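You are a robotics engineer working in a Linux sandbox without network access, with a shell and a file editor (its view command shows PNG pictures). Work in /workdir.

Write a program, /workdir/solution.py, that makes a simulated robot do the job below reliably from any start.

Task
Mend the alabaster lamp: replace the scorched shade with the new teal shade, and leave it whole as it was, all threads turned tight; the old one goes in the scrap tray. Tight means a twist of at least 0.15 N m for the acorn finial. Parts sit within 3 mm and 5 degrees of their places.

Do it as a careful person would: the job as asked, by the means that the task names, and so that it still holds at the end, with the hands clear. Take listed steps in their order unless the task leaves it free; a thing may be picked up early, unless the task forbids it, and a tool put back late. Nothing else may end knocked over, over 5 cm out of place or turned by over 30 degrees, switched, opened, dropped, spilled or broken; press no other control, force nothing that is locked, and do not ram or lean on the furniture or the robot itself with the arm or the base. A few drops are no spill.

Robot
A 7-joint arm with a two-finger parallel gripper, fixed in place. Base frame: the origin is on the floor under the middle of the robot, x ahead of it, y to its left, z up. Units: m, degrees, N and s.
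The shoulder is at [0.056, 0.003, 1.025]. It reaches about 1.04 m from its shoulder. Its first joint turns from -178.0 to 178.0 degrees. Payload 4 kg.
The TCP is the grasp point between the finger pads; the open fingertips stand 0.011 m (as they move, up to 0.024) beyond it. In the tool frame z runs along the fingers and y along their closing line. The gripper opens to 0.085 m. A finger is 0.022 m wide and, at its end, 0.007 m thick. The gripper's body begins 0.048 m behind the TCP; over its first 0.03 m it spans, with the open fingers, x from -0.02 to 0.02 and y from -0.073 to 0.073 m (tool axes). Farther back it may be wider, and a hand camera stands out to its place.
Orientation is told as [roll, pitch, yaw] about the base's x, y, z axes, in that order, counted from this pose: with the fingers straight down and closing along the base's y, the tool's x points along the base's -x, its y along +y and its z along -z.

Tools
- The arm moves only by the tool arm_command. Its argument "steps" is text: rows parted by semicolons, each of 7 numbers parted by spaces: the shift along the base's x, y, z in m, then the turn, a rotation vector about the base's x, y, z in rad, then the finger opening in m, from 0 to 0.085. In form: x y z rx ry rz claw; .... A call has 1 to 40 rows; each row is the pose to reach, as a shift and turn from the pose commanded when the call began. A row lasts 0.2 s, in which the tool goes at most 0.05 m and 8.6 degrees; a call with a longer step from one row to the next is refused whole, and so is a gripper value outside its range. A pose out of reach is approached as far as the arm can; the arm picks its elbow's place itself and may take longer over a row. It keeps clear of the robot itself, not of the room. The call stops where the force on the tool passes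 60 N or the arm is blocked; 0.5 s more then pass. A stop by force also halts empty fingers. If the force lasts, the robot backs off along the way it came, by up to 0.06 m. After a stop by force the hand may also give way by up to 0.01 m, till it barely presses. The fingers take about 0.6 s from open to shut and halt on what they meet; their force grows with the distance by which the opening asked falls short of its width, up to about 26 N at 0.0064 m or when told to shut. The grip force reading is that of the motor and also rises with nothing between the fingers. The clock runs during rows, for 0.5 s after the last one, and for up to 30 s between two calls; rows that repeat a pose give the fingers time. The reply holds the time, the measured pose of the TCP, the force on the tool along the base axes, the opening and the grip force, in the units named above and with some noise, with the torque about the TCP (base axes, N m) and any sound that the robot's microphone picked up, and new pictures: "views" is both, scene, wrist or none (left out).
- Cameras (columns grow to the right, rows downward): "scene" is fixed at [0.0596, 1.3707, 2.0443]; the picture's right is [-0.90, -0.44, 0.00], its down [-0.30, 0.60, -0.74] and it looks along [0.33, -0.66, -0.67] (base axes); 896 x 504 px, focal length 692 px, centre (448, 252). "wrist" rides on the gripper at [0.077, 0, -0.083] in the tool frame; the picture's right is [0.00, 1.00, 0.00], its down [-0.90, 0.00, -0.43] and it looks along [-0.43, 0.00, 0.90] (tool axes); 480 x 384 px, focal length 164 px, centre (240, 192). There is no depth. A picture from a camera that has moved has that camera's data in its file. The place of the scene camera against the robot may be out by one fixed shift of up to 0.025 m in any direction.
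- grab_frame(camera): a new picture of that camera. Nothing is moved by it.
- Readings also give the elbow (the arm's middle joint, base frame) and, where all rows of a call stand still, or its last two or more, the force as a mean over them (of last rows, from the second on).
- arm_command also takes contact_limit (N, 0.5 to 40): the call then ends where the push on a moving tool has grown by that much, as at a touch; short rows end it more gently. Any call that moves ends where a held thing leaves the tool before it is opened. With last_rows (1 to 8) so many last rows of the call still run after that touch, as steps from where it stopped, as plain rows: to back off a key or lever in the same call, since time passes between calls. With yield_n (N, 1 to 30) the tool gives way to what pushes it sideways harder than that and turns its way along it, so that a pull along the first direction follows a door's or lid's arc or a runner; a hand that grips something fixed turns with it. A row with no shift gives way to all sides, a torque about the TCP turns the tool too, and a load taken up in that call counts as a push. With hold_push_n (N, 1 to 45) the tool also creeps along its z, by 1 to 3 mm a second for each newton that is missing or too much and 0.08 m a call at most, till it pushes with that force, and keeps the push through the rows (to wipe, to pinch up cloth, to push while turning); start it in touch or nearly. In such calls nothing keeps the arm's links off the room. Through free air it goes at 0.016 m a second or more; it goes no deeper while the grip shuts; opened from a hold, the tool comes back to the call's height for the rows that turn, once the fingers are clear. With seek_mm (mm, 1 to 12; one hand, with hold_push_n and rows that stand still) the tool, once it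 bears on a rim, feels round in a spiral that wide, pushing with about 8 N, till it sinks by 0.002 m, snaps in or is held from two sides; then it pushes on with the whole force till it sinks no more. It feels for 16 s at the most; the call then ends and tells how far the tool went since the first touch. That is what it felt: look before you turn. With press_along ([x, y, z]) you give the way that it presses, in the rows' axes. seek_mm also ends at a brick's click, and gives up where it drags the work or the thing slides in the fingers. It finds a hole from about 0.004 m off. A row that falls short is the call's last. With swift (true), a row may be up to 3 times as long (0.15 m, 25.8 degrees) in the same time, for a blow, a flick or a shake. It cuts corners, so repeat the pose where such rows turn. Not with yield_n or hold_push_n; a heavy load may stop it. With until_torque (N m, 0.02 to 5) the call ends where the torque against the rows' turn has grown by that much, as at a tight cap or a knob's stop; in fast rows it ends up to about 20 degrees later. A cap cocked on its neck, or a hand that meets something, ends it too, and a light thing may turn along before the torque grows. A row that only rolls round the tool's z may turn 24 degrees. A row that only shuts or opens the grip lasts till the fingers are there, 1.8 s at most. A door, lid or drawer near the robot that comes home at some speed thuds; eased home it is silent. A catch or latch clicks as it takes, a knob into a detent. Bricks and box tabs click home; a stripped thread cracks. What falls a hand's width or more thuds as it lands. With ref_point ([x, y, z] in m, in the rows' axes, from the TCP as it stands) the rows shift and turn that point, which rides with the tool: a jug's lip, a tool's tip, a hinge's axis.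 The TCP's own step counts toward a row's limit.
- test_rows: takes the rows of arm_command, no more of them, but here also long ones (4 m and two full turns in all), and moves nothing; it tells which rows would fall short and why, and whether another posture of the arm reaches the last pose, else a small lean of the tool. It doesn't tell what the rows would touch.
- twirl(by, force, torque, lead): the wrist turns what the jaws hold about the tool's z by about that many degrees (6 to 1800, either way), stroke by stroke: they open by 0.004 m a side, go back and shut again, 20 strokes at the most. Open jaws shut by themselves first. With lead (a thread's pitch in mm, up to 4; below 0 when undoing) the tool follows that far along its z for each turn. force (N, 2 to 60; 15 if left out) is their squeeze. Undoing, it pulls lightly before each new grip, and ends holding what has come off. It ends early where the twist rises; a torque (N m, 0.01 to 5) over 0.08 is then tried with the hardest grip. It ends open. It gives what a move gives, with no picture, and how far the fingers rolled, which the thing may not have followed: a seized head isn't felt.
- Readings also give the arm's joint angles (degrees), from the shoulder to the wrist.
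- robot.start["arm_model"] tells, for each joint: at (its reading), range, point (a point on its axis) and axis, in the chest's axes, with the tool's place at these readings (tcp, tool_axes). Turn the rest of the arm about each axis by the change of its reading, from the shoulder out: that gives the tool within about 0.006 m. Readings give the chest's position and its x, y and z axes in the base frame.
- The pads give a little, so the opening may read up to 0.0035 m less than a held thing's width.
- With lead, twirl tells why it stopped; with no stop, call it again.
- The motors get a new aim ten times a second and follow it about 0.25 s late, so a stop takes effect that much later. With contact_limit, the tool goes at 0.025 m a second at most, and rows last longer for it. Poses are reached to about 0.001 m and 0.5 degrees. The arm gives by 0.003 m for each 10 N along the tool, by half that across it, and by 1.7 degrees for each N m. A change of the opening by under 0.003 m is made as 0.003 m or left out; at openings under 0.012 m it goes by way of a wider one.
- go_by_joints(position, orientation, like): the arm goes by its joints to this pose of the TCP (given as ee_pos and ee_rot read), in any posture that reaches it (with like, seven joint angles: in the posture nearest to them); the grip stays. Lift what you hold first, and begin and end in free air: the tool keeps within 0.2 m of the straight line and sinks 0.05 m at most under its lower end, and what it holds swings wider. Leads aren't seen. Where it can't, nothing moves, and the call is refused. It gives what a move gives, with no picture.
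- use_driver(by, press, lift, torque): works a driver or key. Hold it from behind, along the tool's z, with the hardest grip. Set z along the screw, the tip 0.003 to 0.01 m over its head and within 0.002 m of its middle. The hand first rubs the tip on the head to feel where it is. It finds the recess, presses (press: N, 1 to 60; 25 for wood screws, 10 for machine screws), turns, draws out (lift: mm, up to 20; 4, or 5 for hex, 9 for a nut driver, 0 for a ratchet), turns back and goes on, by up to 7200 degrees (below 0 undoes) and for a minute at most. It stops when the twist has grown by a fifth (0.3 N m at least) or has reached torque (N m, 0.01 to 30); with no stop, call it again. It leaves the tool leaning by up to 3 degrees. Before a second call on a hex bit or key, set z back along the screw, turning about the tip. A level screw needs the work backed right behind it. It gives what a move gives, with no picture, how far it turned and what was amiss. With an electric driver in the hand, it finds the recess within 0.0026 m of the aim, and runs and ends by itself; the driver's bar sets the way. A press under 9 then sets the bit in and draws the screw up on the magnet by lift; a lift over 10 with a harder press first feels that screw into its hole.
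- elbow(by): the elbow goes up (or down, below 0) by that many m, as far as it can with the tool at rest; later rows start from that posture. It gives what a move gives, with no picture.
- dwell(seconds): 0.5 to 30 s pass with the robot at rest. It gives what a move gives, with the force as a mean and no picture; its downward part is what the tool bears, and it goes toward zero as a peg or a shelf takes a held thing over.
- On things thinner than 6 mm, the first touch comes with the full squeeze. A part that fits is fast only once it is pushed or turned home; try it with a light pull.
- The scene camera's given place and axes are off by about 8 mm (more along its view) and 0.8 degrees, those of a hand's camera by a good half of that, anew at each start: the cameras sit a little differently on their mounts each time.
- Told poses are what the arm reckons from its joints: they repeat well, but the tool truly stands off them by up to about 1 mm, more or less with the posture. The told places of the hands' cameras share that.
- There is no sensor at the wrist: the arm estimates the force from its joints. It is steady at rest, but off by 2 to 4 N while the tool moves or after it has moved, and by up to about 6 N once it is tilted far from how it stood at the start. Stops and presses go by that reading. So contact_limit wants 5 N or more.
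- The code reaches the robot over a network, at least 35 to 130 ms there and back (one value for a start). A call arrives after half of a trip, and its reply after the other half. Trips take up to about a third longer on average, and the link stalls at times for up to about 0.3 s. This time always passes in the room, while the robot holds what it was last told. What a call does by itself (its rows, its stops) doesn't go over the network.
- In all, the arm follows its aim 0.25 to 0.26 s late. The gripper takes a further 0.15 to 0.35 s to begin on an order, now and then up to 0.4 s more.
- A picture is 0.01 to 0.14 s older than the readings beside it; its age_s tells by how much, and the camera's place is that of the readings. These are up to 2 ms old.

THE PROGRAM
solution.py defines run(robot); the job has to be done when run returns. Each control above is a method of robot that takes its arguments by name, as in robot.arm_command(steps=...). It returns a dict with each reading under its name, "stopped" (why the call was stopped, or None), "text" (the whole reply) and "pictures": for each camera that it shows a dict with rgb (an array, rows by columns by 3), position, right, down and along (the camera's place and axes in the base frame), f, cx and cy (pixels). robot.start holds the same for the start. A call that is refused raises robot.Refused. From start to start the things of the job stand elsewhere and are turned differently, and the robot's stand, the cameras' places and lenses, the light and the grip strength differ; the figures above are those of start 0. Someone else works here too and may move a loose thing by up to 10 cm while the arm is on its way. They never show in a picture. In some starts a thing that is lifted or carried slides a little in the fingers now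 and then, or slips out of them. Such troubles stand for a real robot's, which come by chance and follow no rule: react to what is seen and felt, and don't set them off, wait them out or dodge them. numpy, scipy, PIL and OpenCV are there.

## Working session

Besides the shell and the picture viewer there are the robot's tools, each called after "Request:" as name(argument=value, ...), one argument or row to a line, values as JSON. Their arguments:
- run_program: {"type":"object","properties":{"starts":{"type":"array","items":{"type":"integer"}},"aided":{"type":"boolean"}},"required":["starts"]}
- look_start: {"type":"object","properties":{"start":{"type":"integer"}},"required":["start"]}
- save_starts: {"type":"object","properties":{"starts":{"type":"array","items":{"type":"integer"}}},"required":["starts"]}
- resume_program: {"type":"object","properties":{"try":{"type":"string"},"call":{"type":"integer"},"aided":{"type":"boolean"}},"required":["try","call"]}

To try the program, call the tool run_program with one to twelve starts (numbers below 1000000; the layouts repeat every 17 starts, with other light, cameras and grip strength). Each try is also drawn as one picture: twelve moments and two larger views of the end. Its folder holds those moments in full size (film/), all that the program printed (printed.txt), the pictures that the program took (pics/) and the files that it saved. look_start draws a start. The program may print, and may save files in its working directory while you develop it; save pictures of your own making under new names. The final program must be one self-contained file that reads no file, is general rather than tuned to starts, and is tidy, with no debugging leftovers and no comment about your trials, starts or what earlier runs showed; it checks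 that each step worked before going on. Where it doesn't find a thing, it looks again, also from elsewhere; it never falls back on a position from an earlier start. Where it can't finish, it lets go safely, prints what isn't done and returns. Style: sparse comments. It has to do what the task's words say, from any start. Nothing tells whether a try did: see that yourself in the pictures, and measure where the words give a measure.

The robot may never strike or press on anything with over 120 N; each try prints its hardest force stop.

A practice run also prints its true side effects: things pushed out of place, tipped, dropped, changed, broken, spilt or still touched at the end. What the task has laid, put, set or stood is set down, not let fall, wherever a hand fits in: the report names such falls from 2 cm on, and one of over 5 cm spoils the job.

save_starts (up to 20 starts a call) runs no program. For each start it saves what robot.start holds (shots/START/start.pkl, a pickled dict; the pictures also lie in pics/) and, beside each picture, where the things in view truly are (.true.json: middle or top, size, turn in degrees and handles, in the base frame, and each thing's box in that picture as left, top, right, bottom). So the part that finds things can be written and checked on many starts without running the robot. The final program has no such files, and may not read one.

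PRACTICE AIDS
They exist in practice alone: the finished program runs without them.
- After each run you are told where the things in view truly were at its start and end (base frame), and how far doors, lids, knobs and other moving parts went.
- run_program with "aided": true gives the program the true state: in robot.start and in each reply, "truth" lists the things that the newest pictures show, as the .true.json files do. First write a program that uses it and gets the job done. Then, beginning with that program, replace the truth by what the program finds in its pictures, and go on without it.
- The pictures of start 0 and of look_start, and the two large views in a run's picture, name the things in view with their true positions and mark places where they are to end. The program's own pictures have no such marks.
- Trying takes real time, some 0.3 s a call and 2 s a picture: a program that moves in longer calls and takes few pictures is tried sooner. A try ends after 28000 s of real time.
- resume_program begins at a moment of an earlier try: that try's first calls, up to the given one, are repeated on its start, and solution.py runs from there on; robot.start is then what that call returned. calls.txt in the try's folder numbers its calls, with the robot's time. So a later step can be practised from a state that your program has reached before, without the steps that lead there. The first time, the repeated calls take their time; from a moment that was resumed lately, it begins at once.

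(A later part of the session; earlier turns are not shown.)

View /workdir/pics/c0.png

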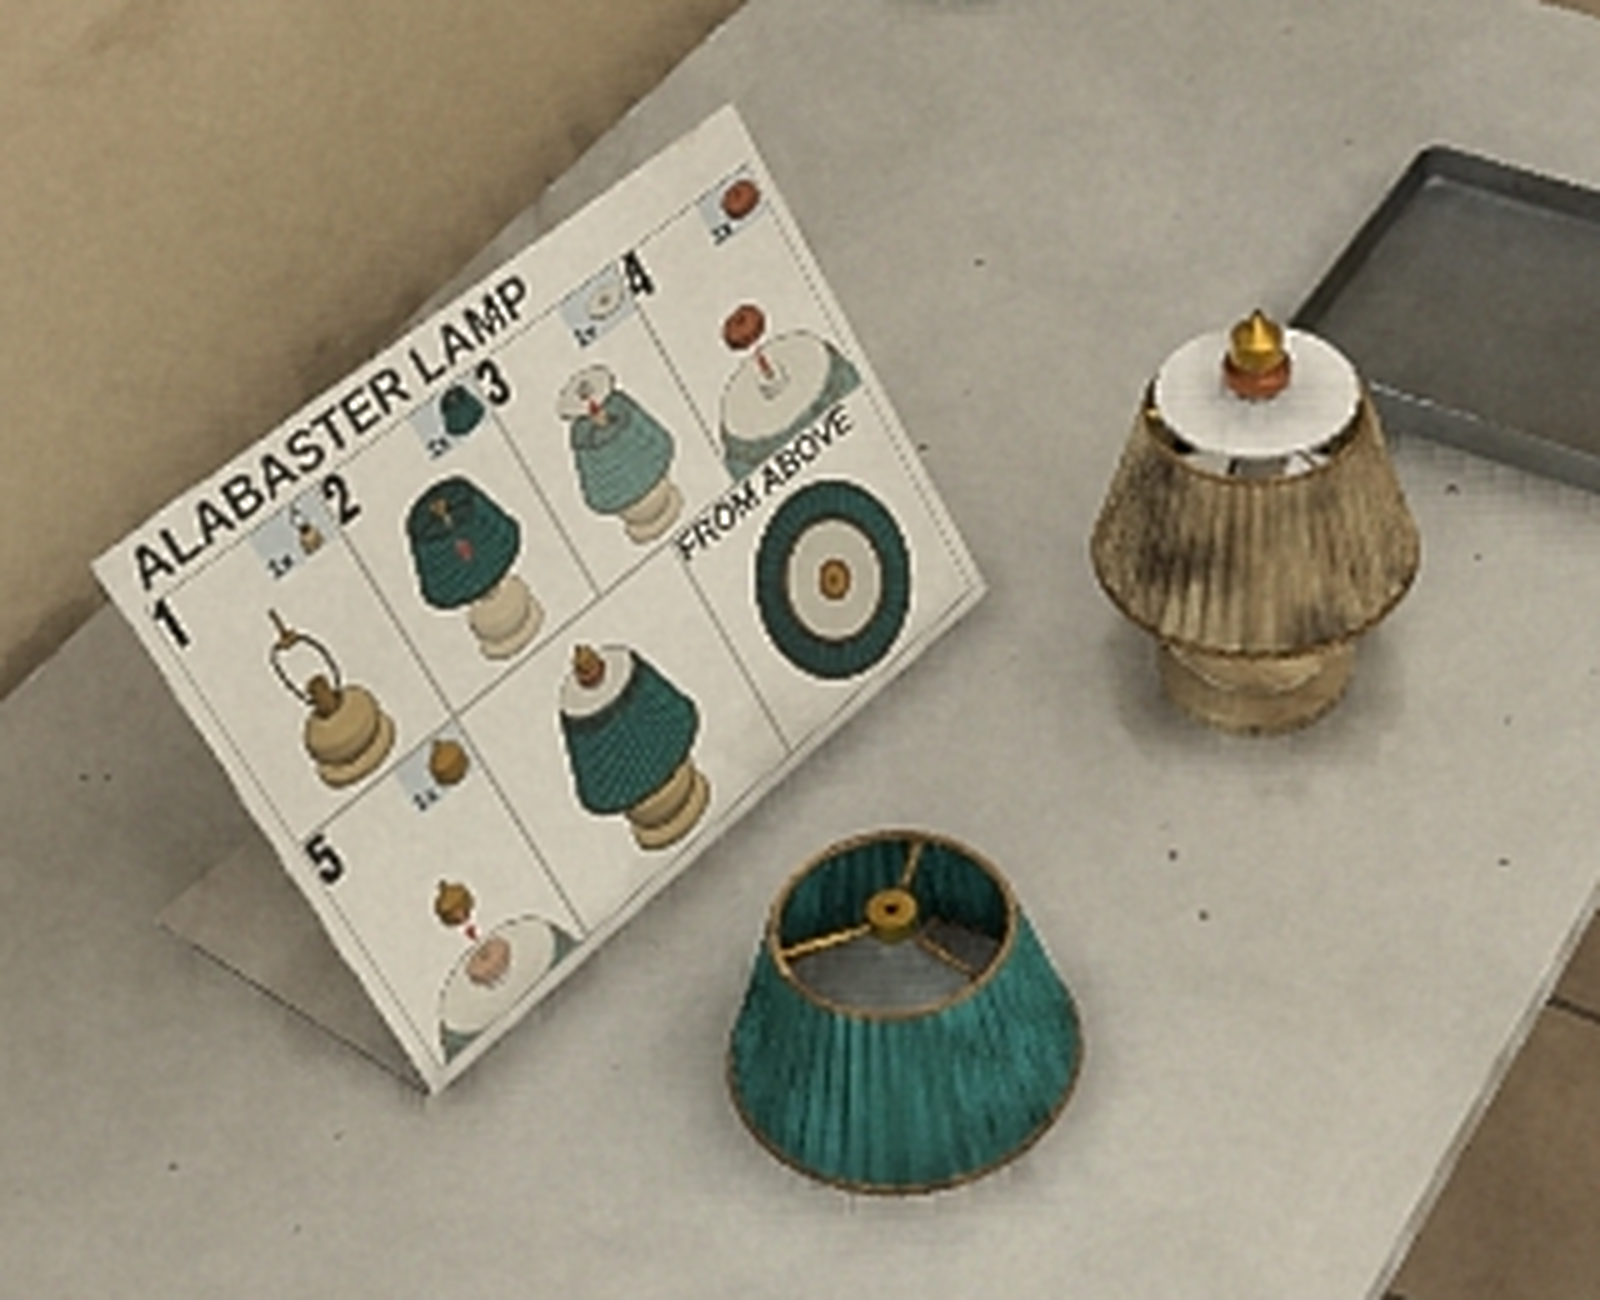

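View /workdir/pics/m0.png

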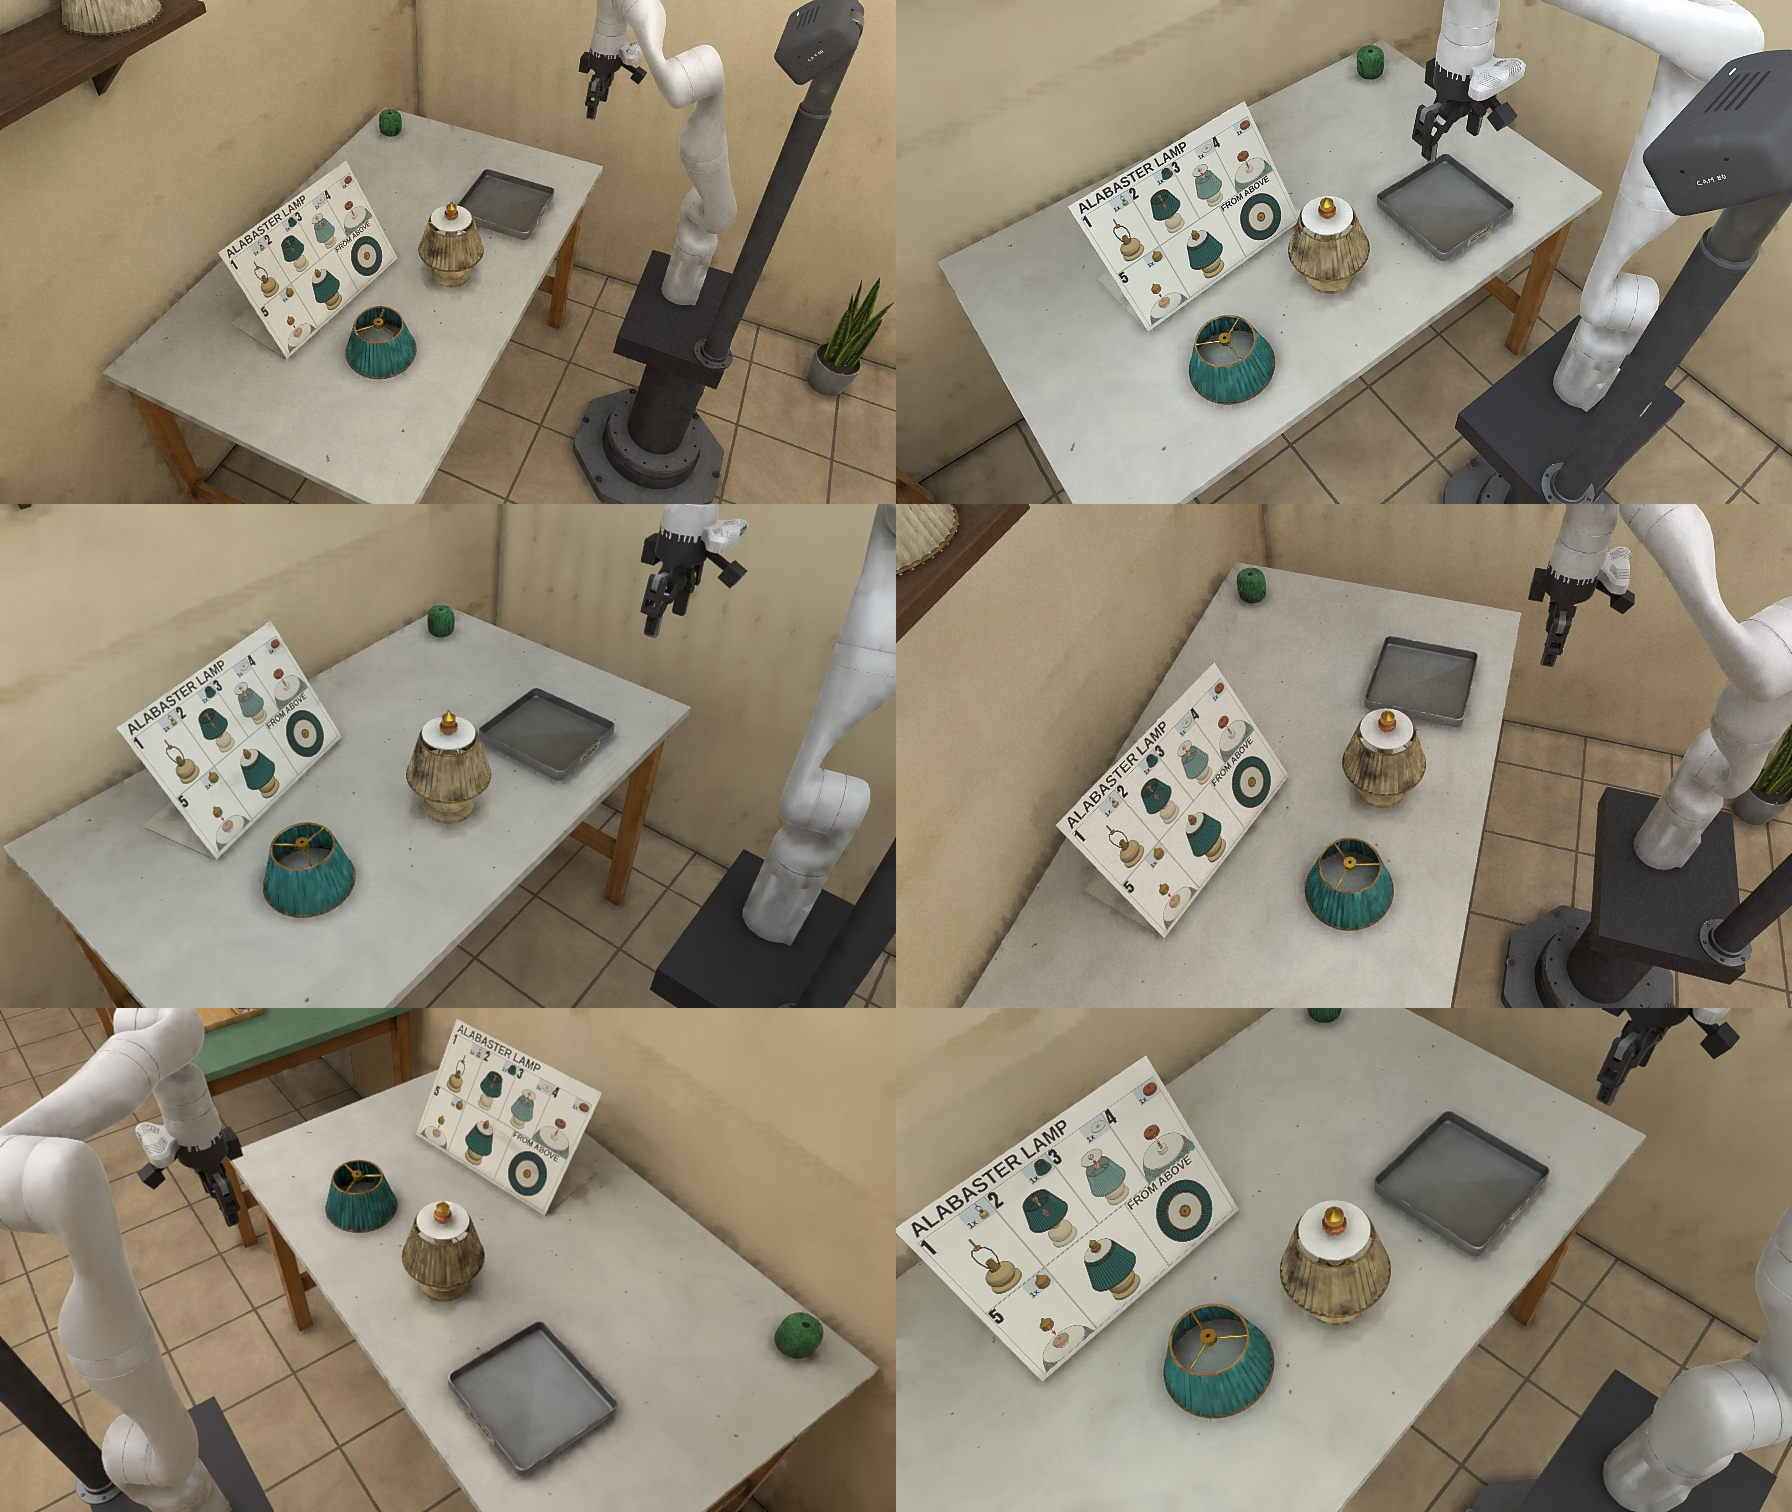

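View /workdir/pics/m1.png

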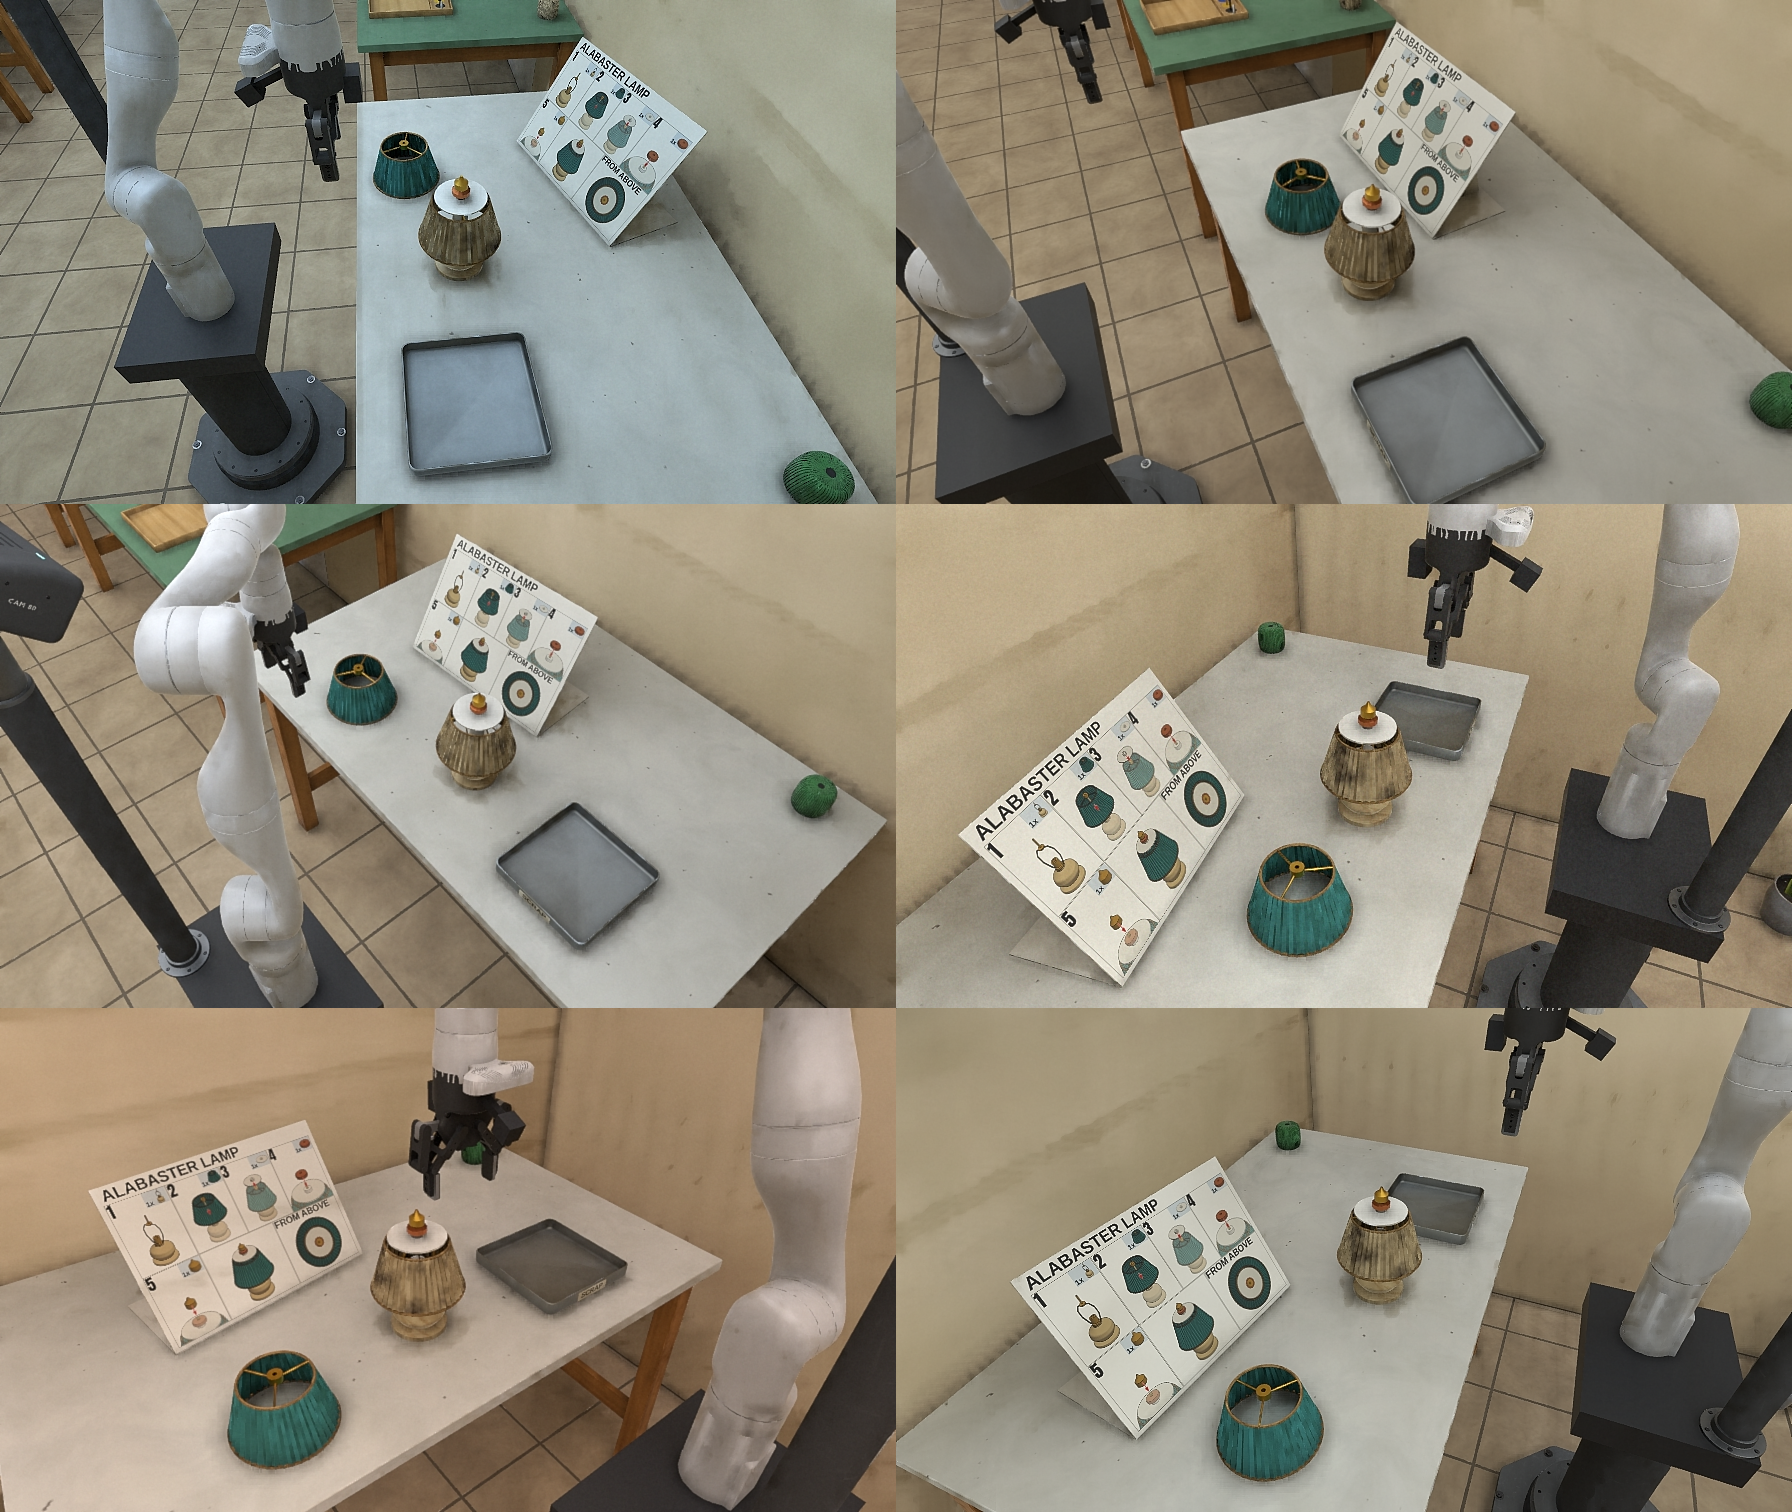

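View /workdir/pics/m2.png

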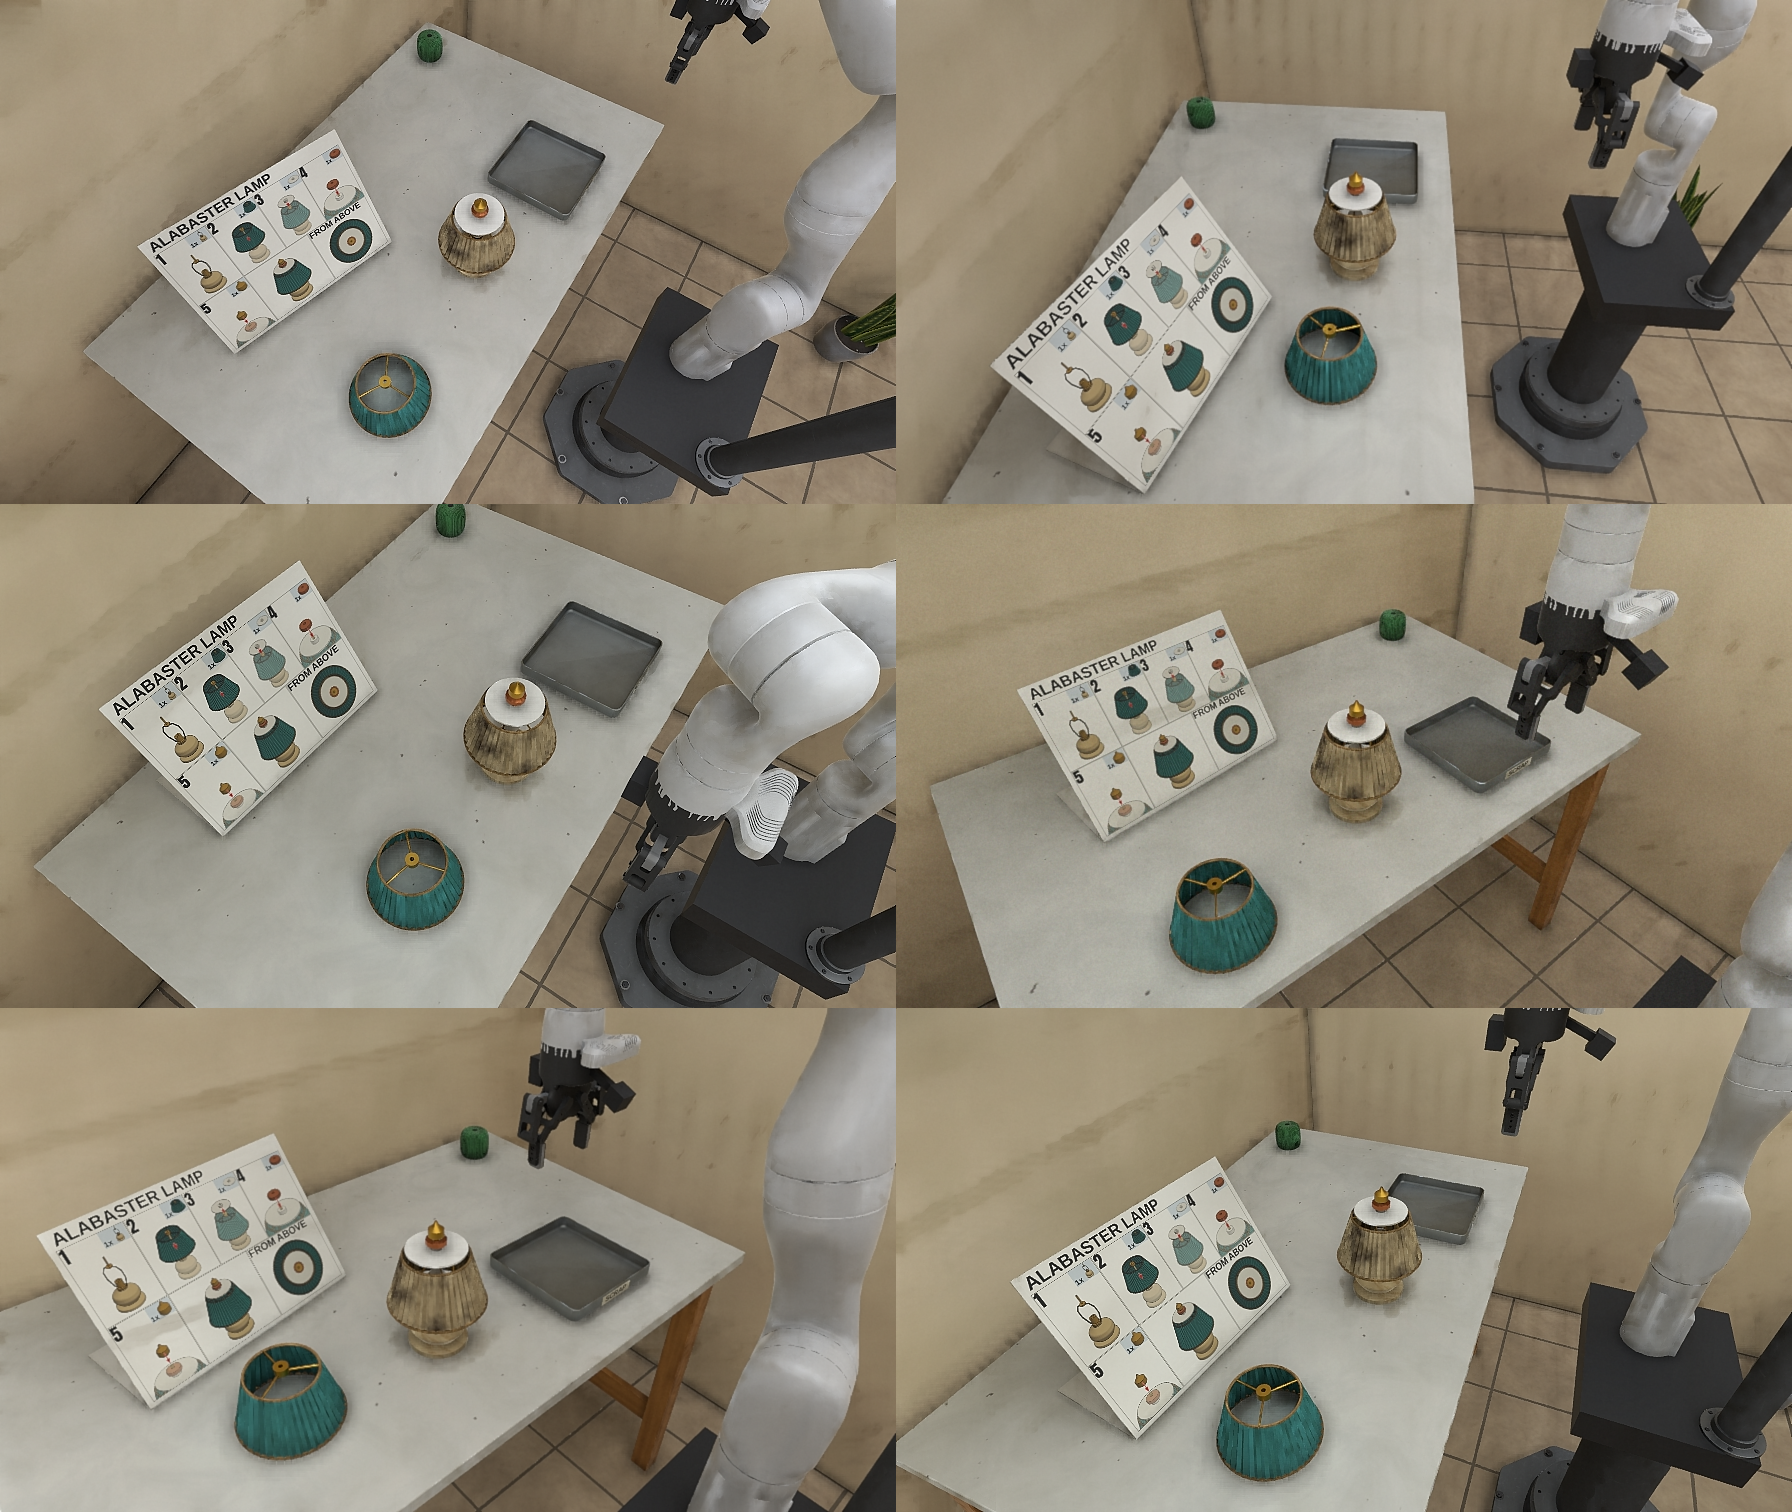

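```bash
cd /workdir; python3 -c "
from PIL import Image
import json
W=Image.new('RGB',(1800,1200))
for i,s in enumerate([5,9,10,15,16,6]):
    t=json.load(open(f'shots/{s}/pics/000_scene.true.json'))
    b=[x for x in t['things'] if x['name']=='diffuser disc'][0]['box']
    cx,cy=(b[0]+b[2])//2,(b[1]+b[3])//2
    W.paste(Image.open(f'shots/{s}/pics/000_scene.png').crop((cx-45,cy-45,cx+45,cy+45)).resize((600,600),Image.BICUBIC),((i%3)*600,(i//3)*600))
W.save('pics/c1.png')
im=Image.open('shots/5/pics/000_scene.png').crop((0,40,350,380)).resize((1750,1700),Image.LANCZOS); im.save('pics/c2.png')
"
```

```text
(no output)
```

View /workdir/pics/c1.png

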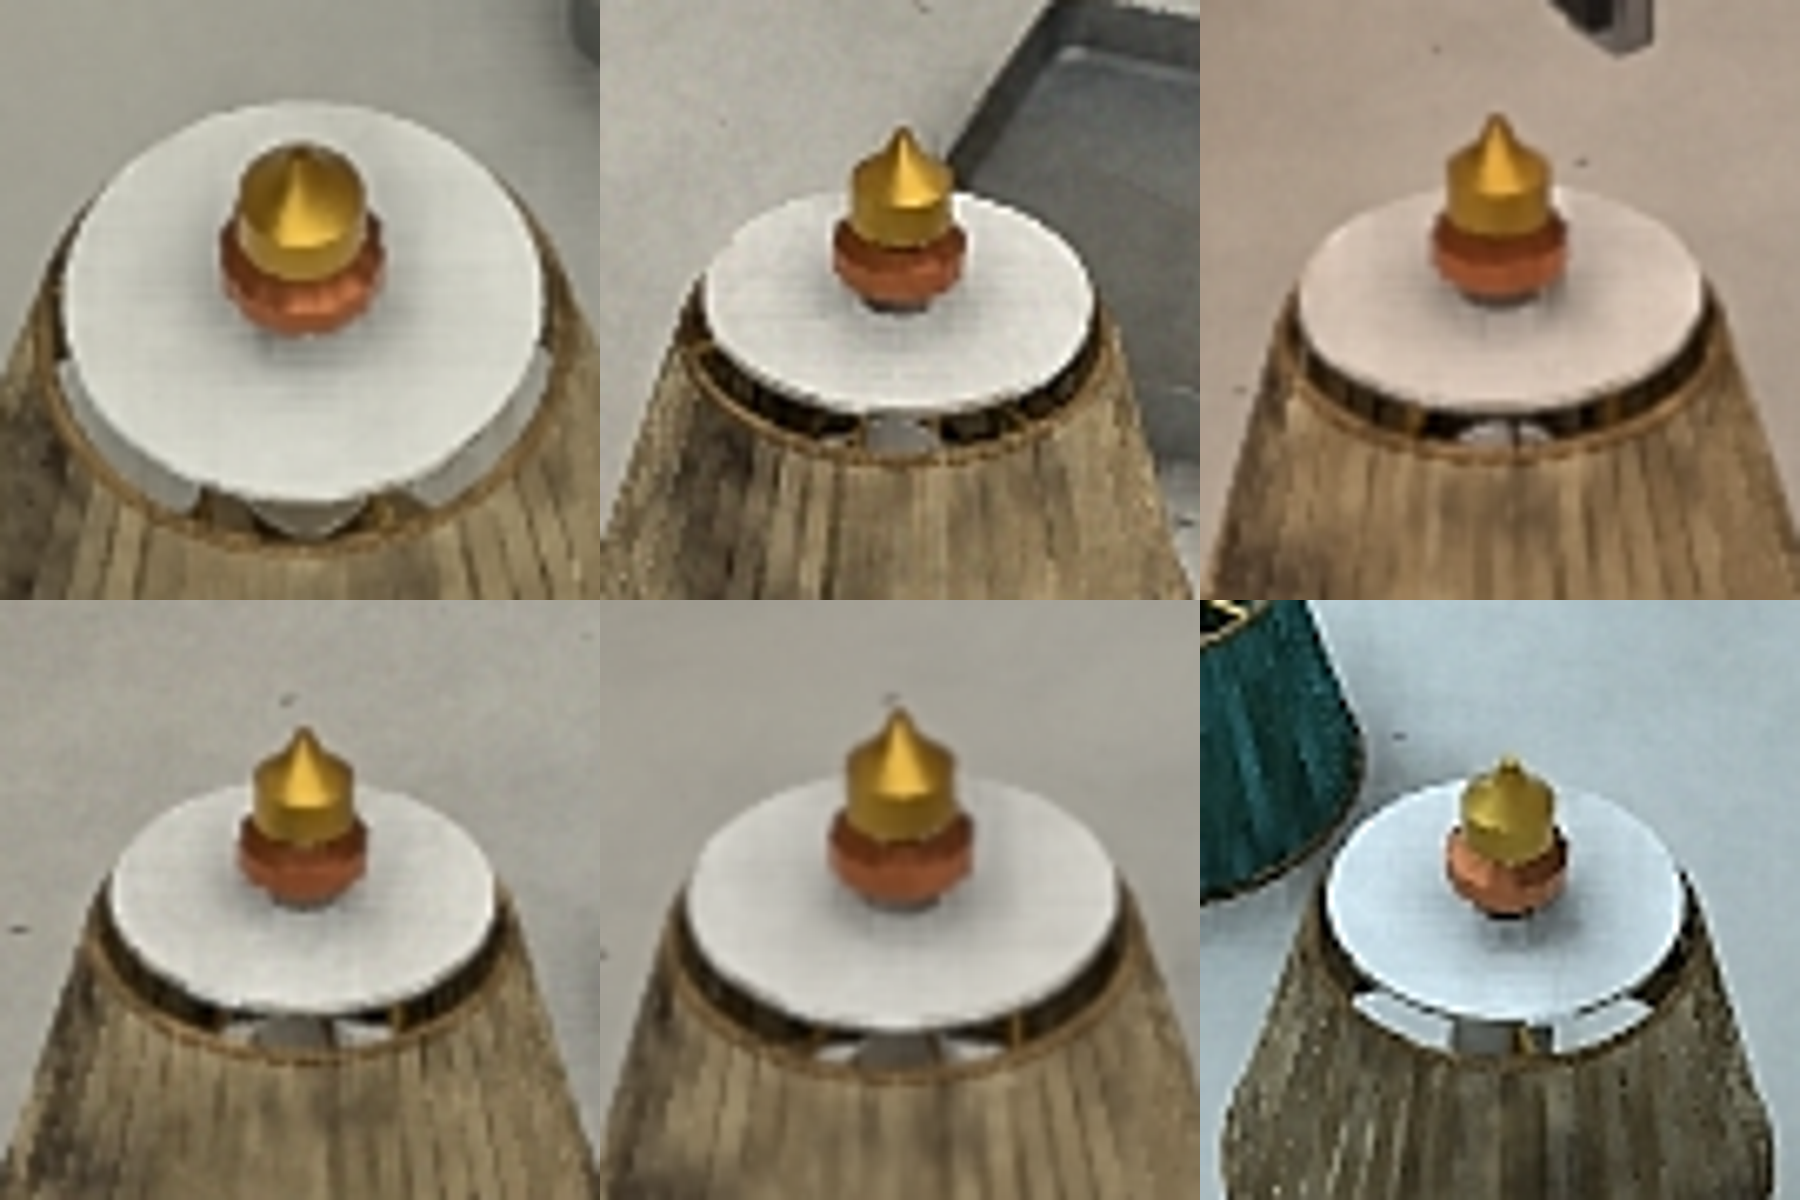

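View /workdir/pics/c2.png

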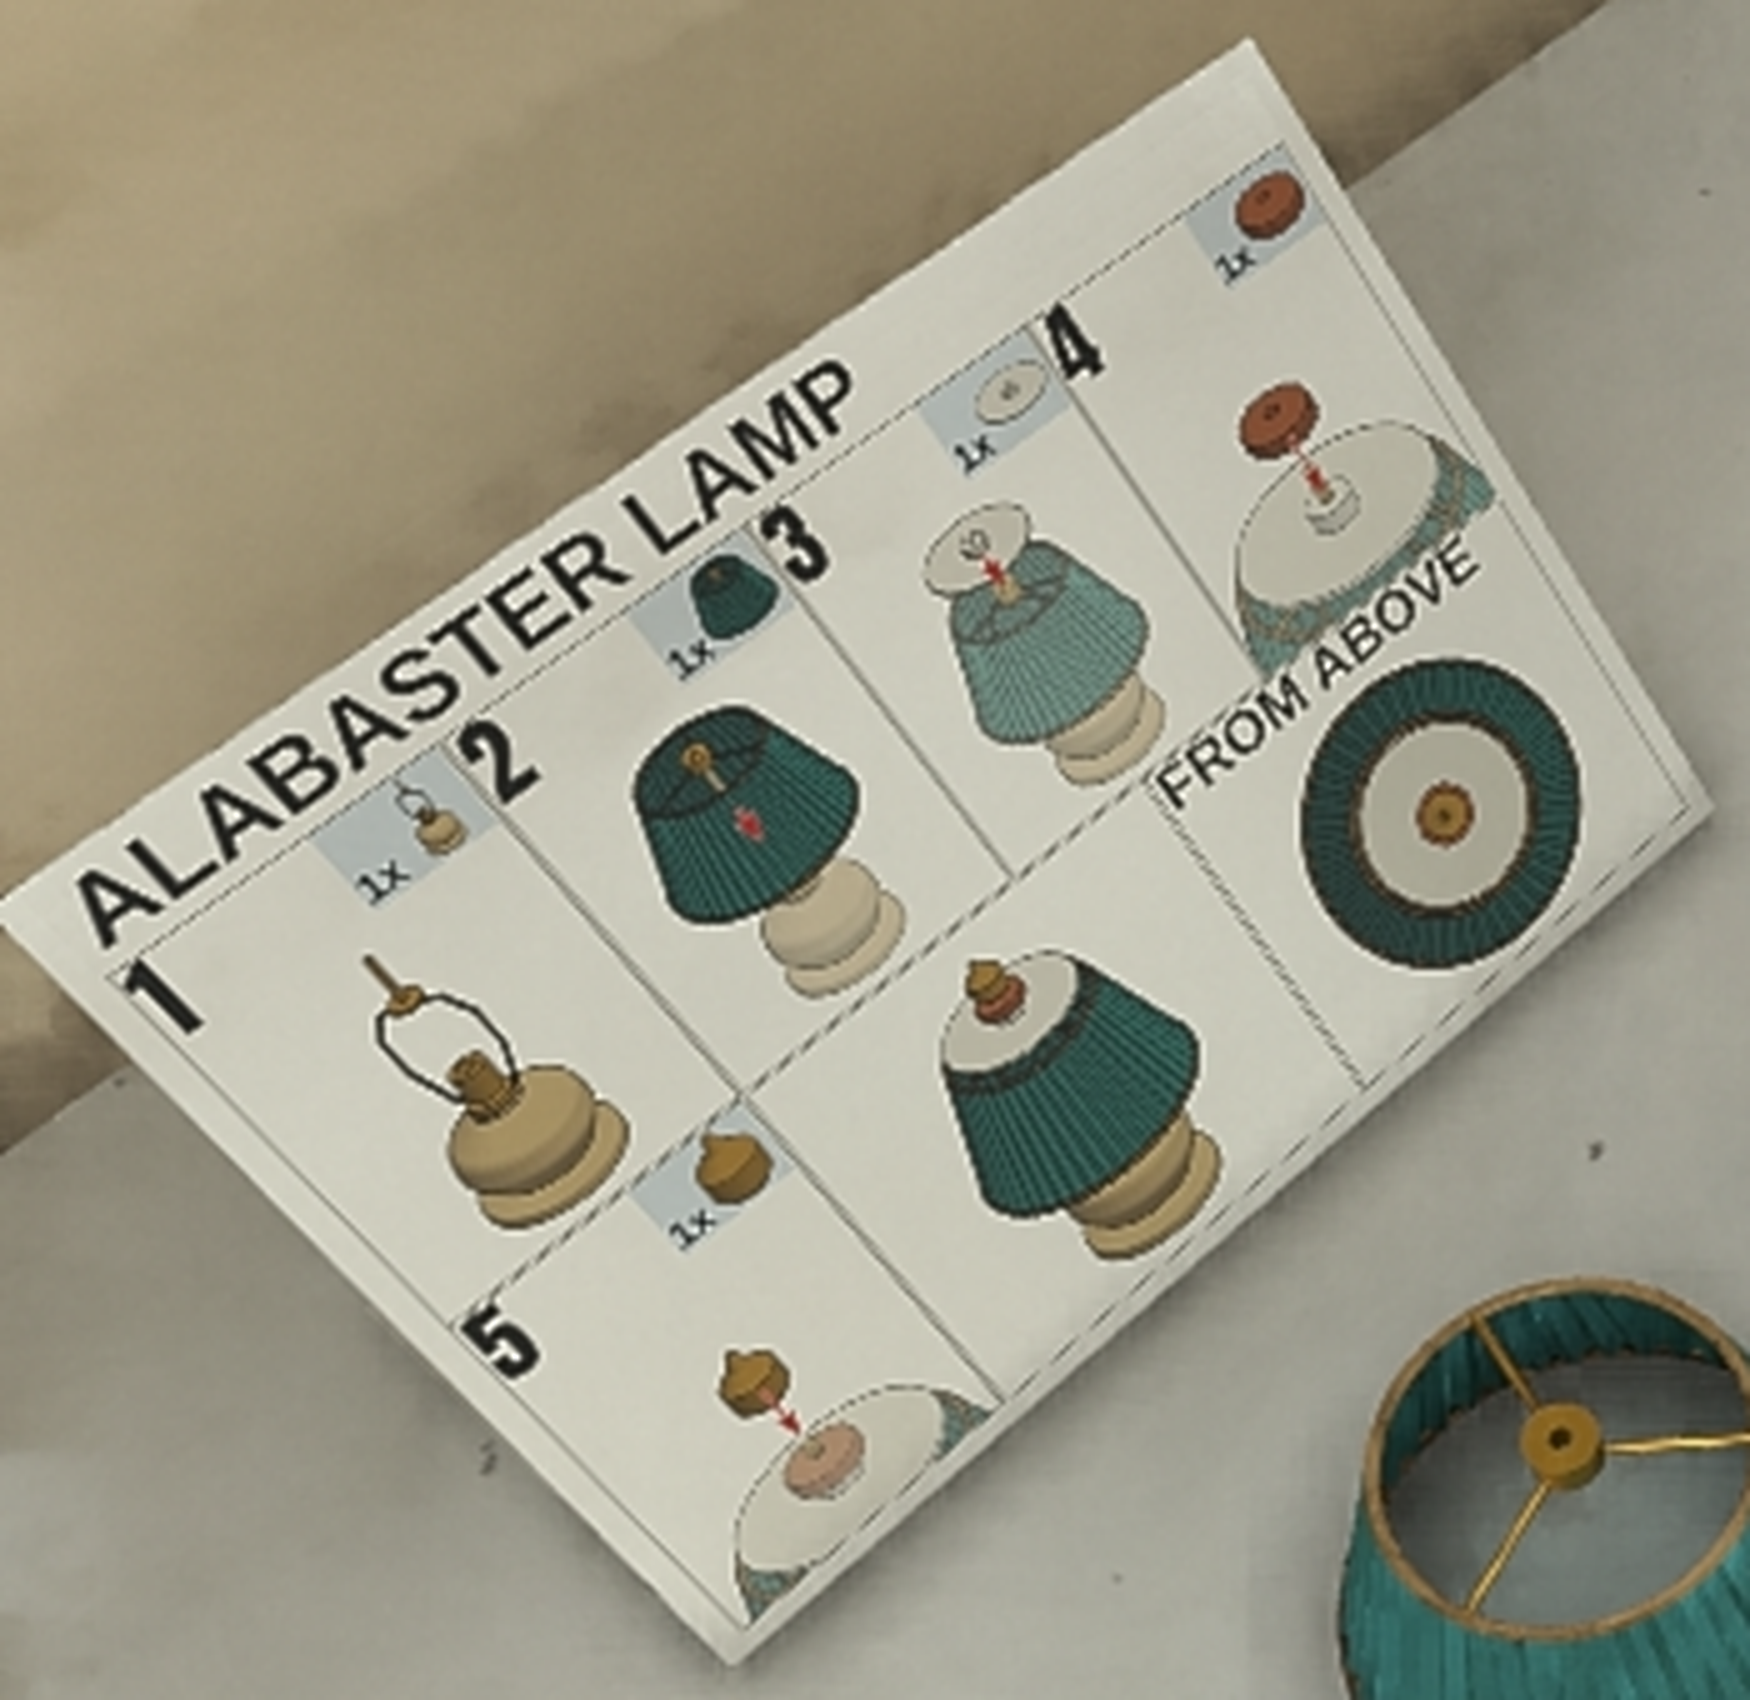

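```bash
mkdir -p /workdir/dev && cd /workdir && cat > dev/lib.py <<'EOF'
import numpy as np, cv2, pickle
from scipy.spatial.transform import Rotation as Rot

class Arm:
    def __init__(s, robot):
        s.r = robot; s.last = robot.start; s.claw = float(min(0.085, robot.start['grip_width'])); s.log=[]
    @property
    def pos(s): return np.array(s.last['ee_pos'], float)
    @property
    def rot(s): return Rot.from_euler('xyz', s.last['ee_rot'], degrees=True)
    def show(s, tag):
        l=s.last
        print(tag, 't',l['time'],'p',l['ee_pos'],'r',l['ee_rot'],'F',l['force'],'M',l['moment'],'w',l['grip_width'],'ff',l['finger_force'],'j',l['joint angles'],'STOP' if l['stopped'] else '',l['stopped'] or '')
    def rows(s, rows, **k):
        s.last = s.r.arm_command(steps='; '.join(' '.join(f'{v:.5f}' for v in r) for r in rows), **k)
        return s.last
    def move(s, p=None, yaw=None, claw=None, step=0.03, turn=None, hold=0, tilt=None, **k):
        if claw is not None: s.claw = claw
        d = np.zeros(3) if p is None else np.array(p, float) - s.pos
        rv = np.zeros(3)
        if yaw is not None:
            T = Rot.from_euler('z', yaw, degrees=True)
            if tilt is not None: T = T*Rot.from_euler('y', tilt, degrees=True)
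            rv = (T * s.rot.inv()).as_rotvec()
        n = int(max(1, np.ceil(np.linalg.norm(d)/step), np.ceil(np.degrees(np.linalg.norm(rv))/8)))
        rows = [[*(d*i/n), *(rv*i/n), s.claw] for i in range(1, n+1)]
        rows += [rows[-1]]*hold
        return s.rows(rows, **k)
    def grip(s, w, n=3, **k):
        s.claw = w
        return s.rows([[0]*6+[w]]*n, **k)
    def pic(s, tag, cam='wrist'):
        r = s.r.grab_frame(camera=cam)
        s.log.append((tag, dict(s.last, pictures=None), r))
        pickle.dump(s.log, open('log.pkl','wb'))
        return r
def truth(r, name):
    t = r['truth']
    if isinstance(t, dict): t = t.get('things', t)
    for x in t:
        if x['name']==name: return x
EOF
cat dev/lib.py > solution.py; cat >> solution.py <<'EOF'
def run(robot):
    a = Arm(robot)
    print(robot.start['truth'])
    L = np.array(truth(robot.start,'acorn finial')['centre'])
    a.move([L[0]-0.05, L[1], 1.12], yaw=0); a.show('up'); a.pic('y0')
    a.move([L[0], L[1], 1.03], yaw=0); a.show('above'); a.move([L[0], L[1], 1.03], yaw=0); a.show('above'); r=a.pic('a0')
    print(r.keys(), r['text'])
    for y in (45, 90, 135, 180, 90):
        a.move([L[0], L[1], 1.03], yaw=y); a.show(f'yaw{y}'); a.move([L[0], L[1], 1.03], yaw=y); a.show(f'yaw{y}'); a.pic(f'a{y}')
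    a.move([L[0], L[1], 0.975], claw=0.045, step=0.01); a.show('down'); a.pic('d')
    a.grip(0.0); a.show('grip'); a.pic('g'); a.pic('g','scene')
    a.last = robot.twirl(by=-360, lead=-1); print(a.last['text']); a.pic('t')
    a.last = robot.twirl(by=-1800, lead=-1); print(a.last['text']); a.pic('t'); a.pic('g','scene')
    print(a.log[-1][2]['truth'])
EOF
```

```text
(no output)
```

Request:
run_program(
  starts=[9],
  aided=true,
)

```text
start 9: the program ran to its end; ended at 145 s after 30 calls; force stops 0; side effects: none; picture: runs/002_start9/film.png
truly, at the start (base frame, m): new teal shade middle [0.531, 0.414, 0.792], turned -149.0 degrees; diffuser disc middle [0.52, 0.15, 0.936], turned -90.0 degrees; copper rosette middle [0.52, 0.15, 0.947], turned -90.0 degrees; acorn finial middle [0.52, 0.15, 0.967], turned -90.0 degrees; scorched shade middle [0.52, 0.151, 0.878], turned -90.0 degrees; scrap tray top [0.5, -0.17, 0.743], turned -90.0 degrees; pygmy bulb middle [0.52, 0.15, 0.859], turned -90.0 degrees; alabaster lamp base middle [0.52, 0.15, 0.85], turned -90.0 degrees
truly, at the end (base frame, m): new teal shade middle [0.531, 0.414, 0.792], turned -149.0 degrees; diffuser disc middle [0.521, 0.151, 0.936], turned -87.0 degrees; copper rosette middle [0.521, 0.151, 0.947], turned -61.0 degrees; acorn finial middle [0.521, 0.152, 0.97], turned 54.0 degrees; scorched shade middle [0.52, 0.152, 0.878], turned -87.0 degrees; scrap tray top [0.5, -0.17, 0.743], turned -90.0 degrees; pygmy bulb middle [0.521, 0.152, 0.859], turned -87.0 degrees; alabaster lamp base middle [0.521, 0.152, 0.85], turned -87.0 degrees; scrap tray middle [0.5, -0.17, 0.755], turned -90.0 degrees; leaflet middle [0.822, 0.431, 0.873], turned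 -83.0 degrees
1.0, 84.3, 73.5, 111.1, 175.0]  
grip t 17.9 p [0.5193, 0.1498, 0.9757] r [-0.8, -0.7, 68.6] F [0.1, 1.3, 1.6] M [-0.03, -0.09, -0.18] w 0.0268 ff 44.2 j [-17.2, 71.6, -111.0, 84.2, 73.5, 111.1, 175.1]  
time: 66.9
ee_pos: [0.5195, 0.1504, 0.9758]
ee_rot: [1.5, 0.3, -111.0]
force: [0.0, -1.0, 0.1]
mean force: [0.14, -0.92, 0.03]
moment: [0.27, -0.06, -0.02]
grip_width: 0.0409
finger_force: 0.0
joint angles: [-10.8, 34.5, -49.3, 84.7, 27.9, 72.1, 27.3]
elbow: [0.2891, -0.0508, 1.3739]
chest position: [-0.0001, 0.0, 1.0248]
chest axes: [[1.0, 0.0, 0.0], [0.0, 1.0, 0.0], [0.0, 0.0, 1.0]]
fingers rolled: -360.0
strokes: 4
time: 144.6
ee_pos: [0.5199, 0.1504, 0.978]
ee_rot: [-0.6, -0.9, 49.5]
force: [-2.1, 1.3, 0.0]
mean force: [-2.13, 1.3, -0.04]
moment: [-0.12, -0.33, 0.03]
grip_width: 0.0405
finger_force: 0.1
joint angles: [-19.4, 45.6, -73.2, 83.8, 44.3, 81.7, 175.1]
elbow: [0.336, -0.1079, 1.3241]
chest position: [-0.0001, 0.0, 1.0248]
chest axes: [[1.0, 0.0, 0.0], [0.0, 1.0, 0.0], [0.0, 0.0, 1.0]]
fingers rolled: -880.0
strokes: 6
[{'name': 'new teal shade', 'centre': [0.531, 0.414, 0.792], 'size': [0.168, 0.169, 0.104], 'yaw': -149.0, 'tilt': 0, 'foot_top_z': [0.74, 0.844], 'handles': [[0.531, 0.413, 0.839]]}, {'name': 'diffuser disc', 'centre': [0.521, 0.151, 0.936], 'size': [0.098, 0.098, 0.012], 'yaw': -87.0, 'tilt': 0, 'foot_top_z': [0.93, 0.942]}, {'name': 'copper rosette', 'centre': [0.521, 0.151, 0.947], 'size': [0.031, 0.031, 0.01], 'yaw': -61.0, 'tilt': 0, 'foot_top_z': [0.942, 0.952]}, {'name': 'acorn finial', 'centre': [0.521, 0.152, 0.97], 'size': [0.026, 0.026, 0.03], 'yaw': 54.0, 'tilt': 0, 'foot_top_z': [0.955, 0.985]}, {'name': 'scorched shade', 'centre': [0.52, 0.152, 0.878], 'size': [0.168, 0.169, 0.104], 'yaw': -87.0, 'tilt': 0, 'foot_top_z':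 [0.826, 0.93], 'handles': [[0.52, 0.151, 0.925]]}, {'name': 'scrap tray', 'top': [0.5, -0.17, 0.743], 'size': [0.216, 0.216], 'yaw': -90.0}, {'name': 'pygmy bulb', 'centre': [0.521, 0.152, 0.859], 'size': [0.032, 0.032, 0.056], 'yaw': -87.0, 'tilt': 0, 'foot_top_z': [0.831, 0.887]}, {'name': 'alabaster lamp base', 'centre': [0.521, 0.152, 0.85], 'size': [0.104, 0.104, 0.22], 'yaw': -87.0, 'tilt': 0, 'foot_top_z': [0.74, 0.96]}, {'name': 'scrap tray', 'centre': [0.5, -0.17, 0.755], 'size': [0.23, 0.23, 0.03], 'yaw': -90.0, 'tilt': 0, 'foot_top_z': [0.74, 0.77]}, {'name': 'leaflet', 'centre': [0.822, 0.431, 0.873], 'size': [0.42, 0.193, 0.265], 'yaw': -83.0, 'tilt': 0, 'foot_top_z': [0.74, 1.005]}]
```

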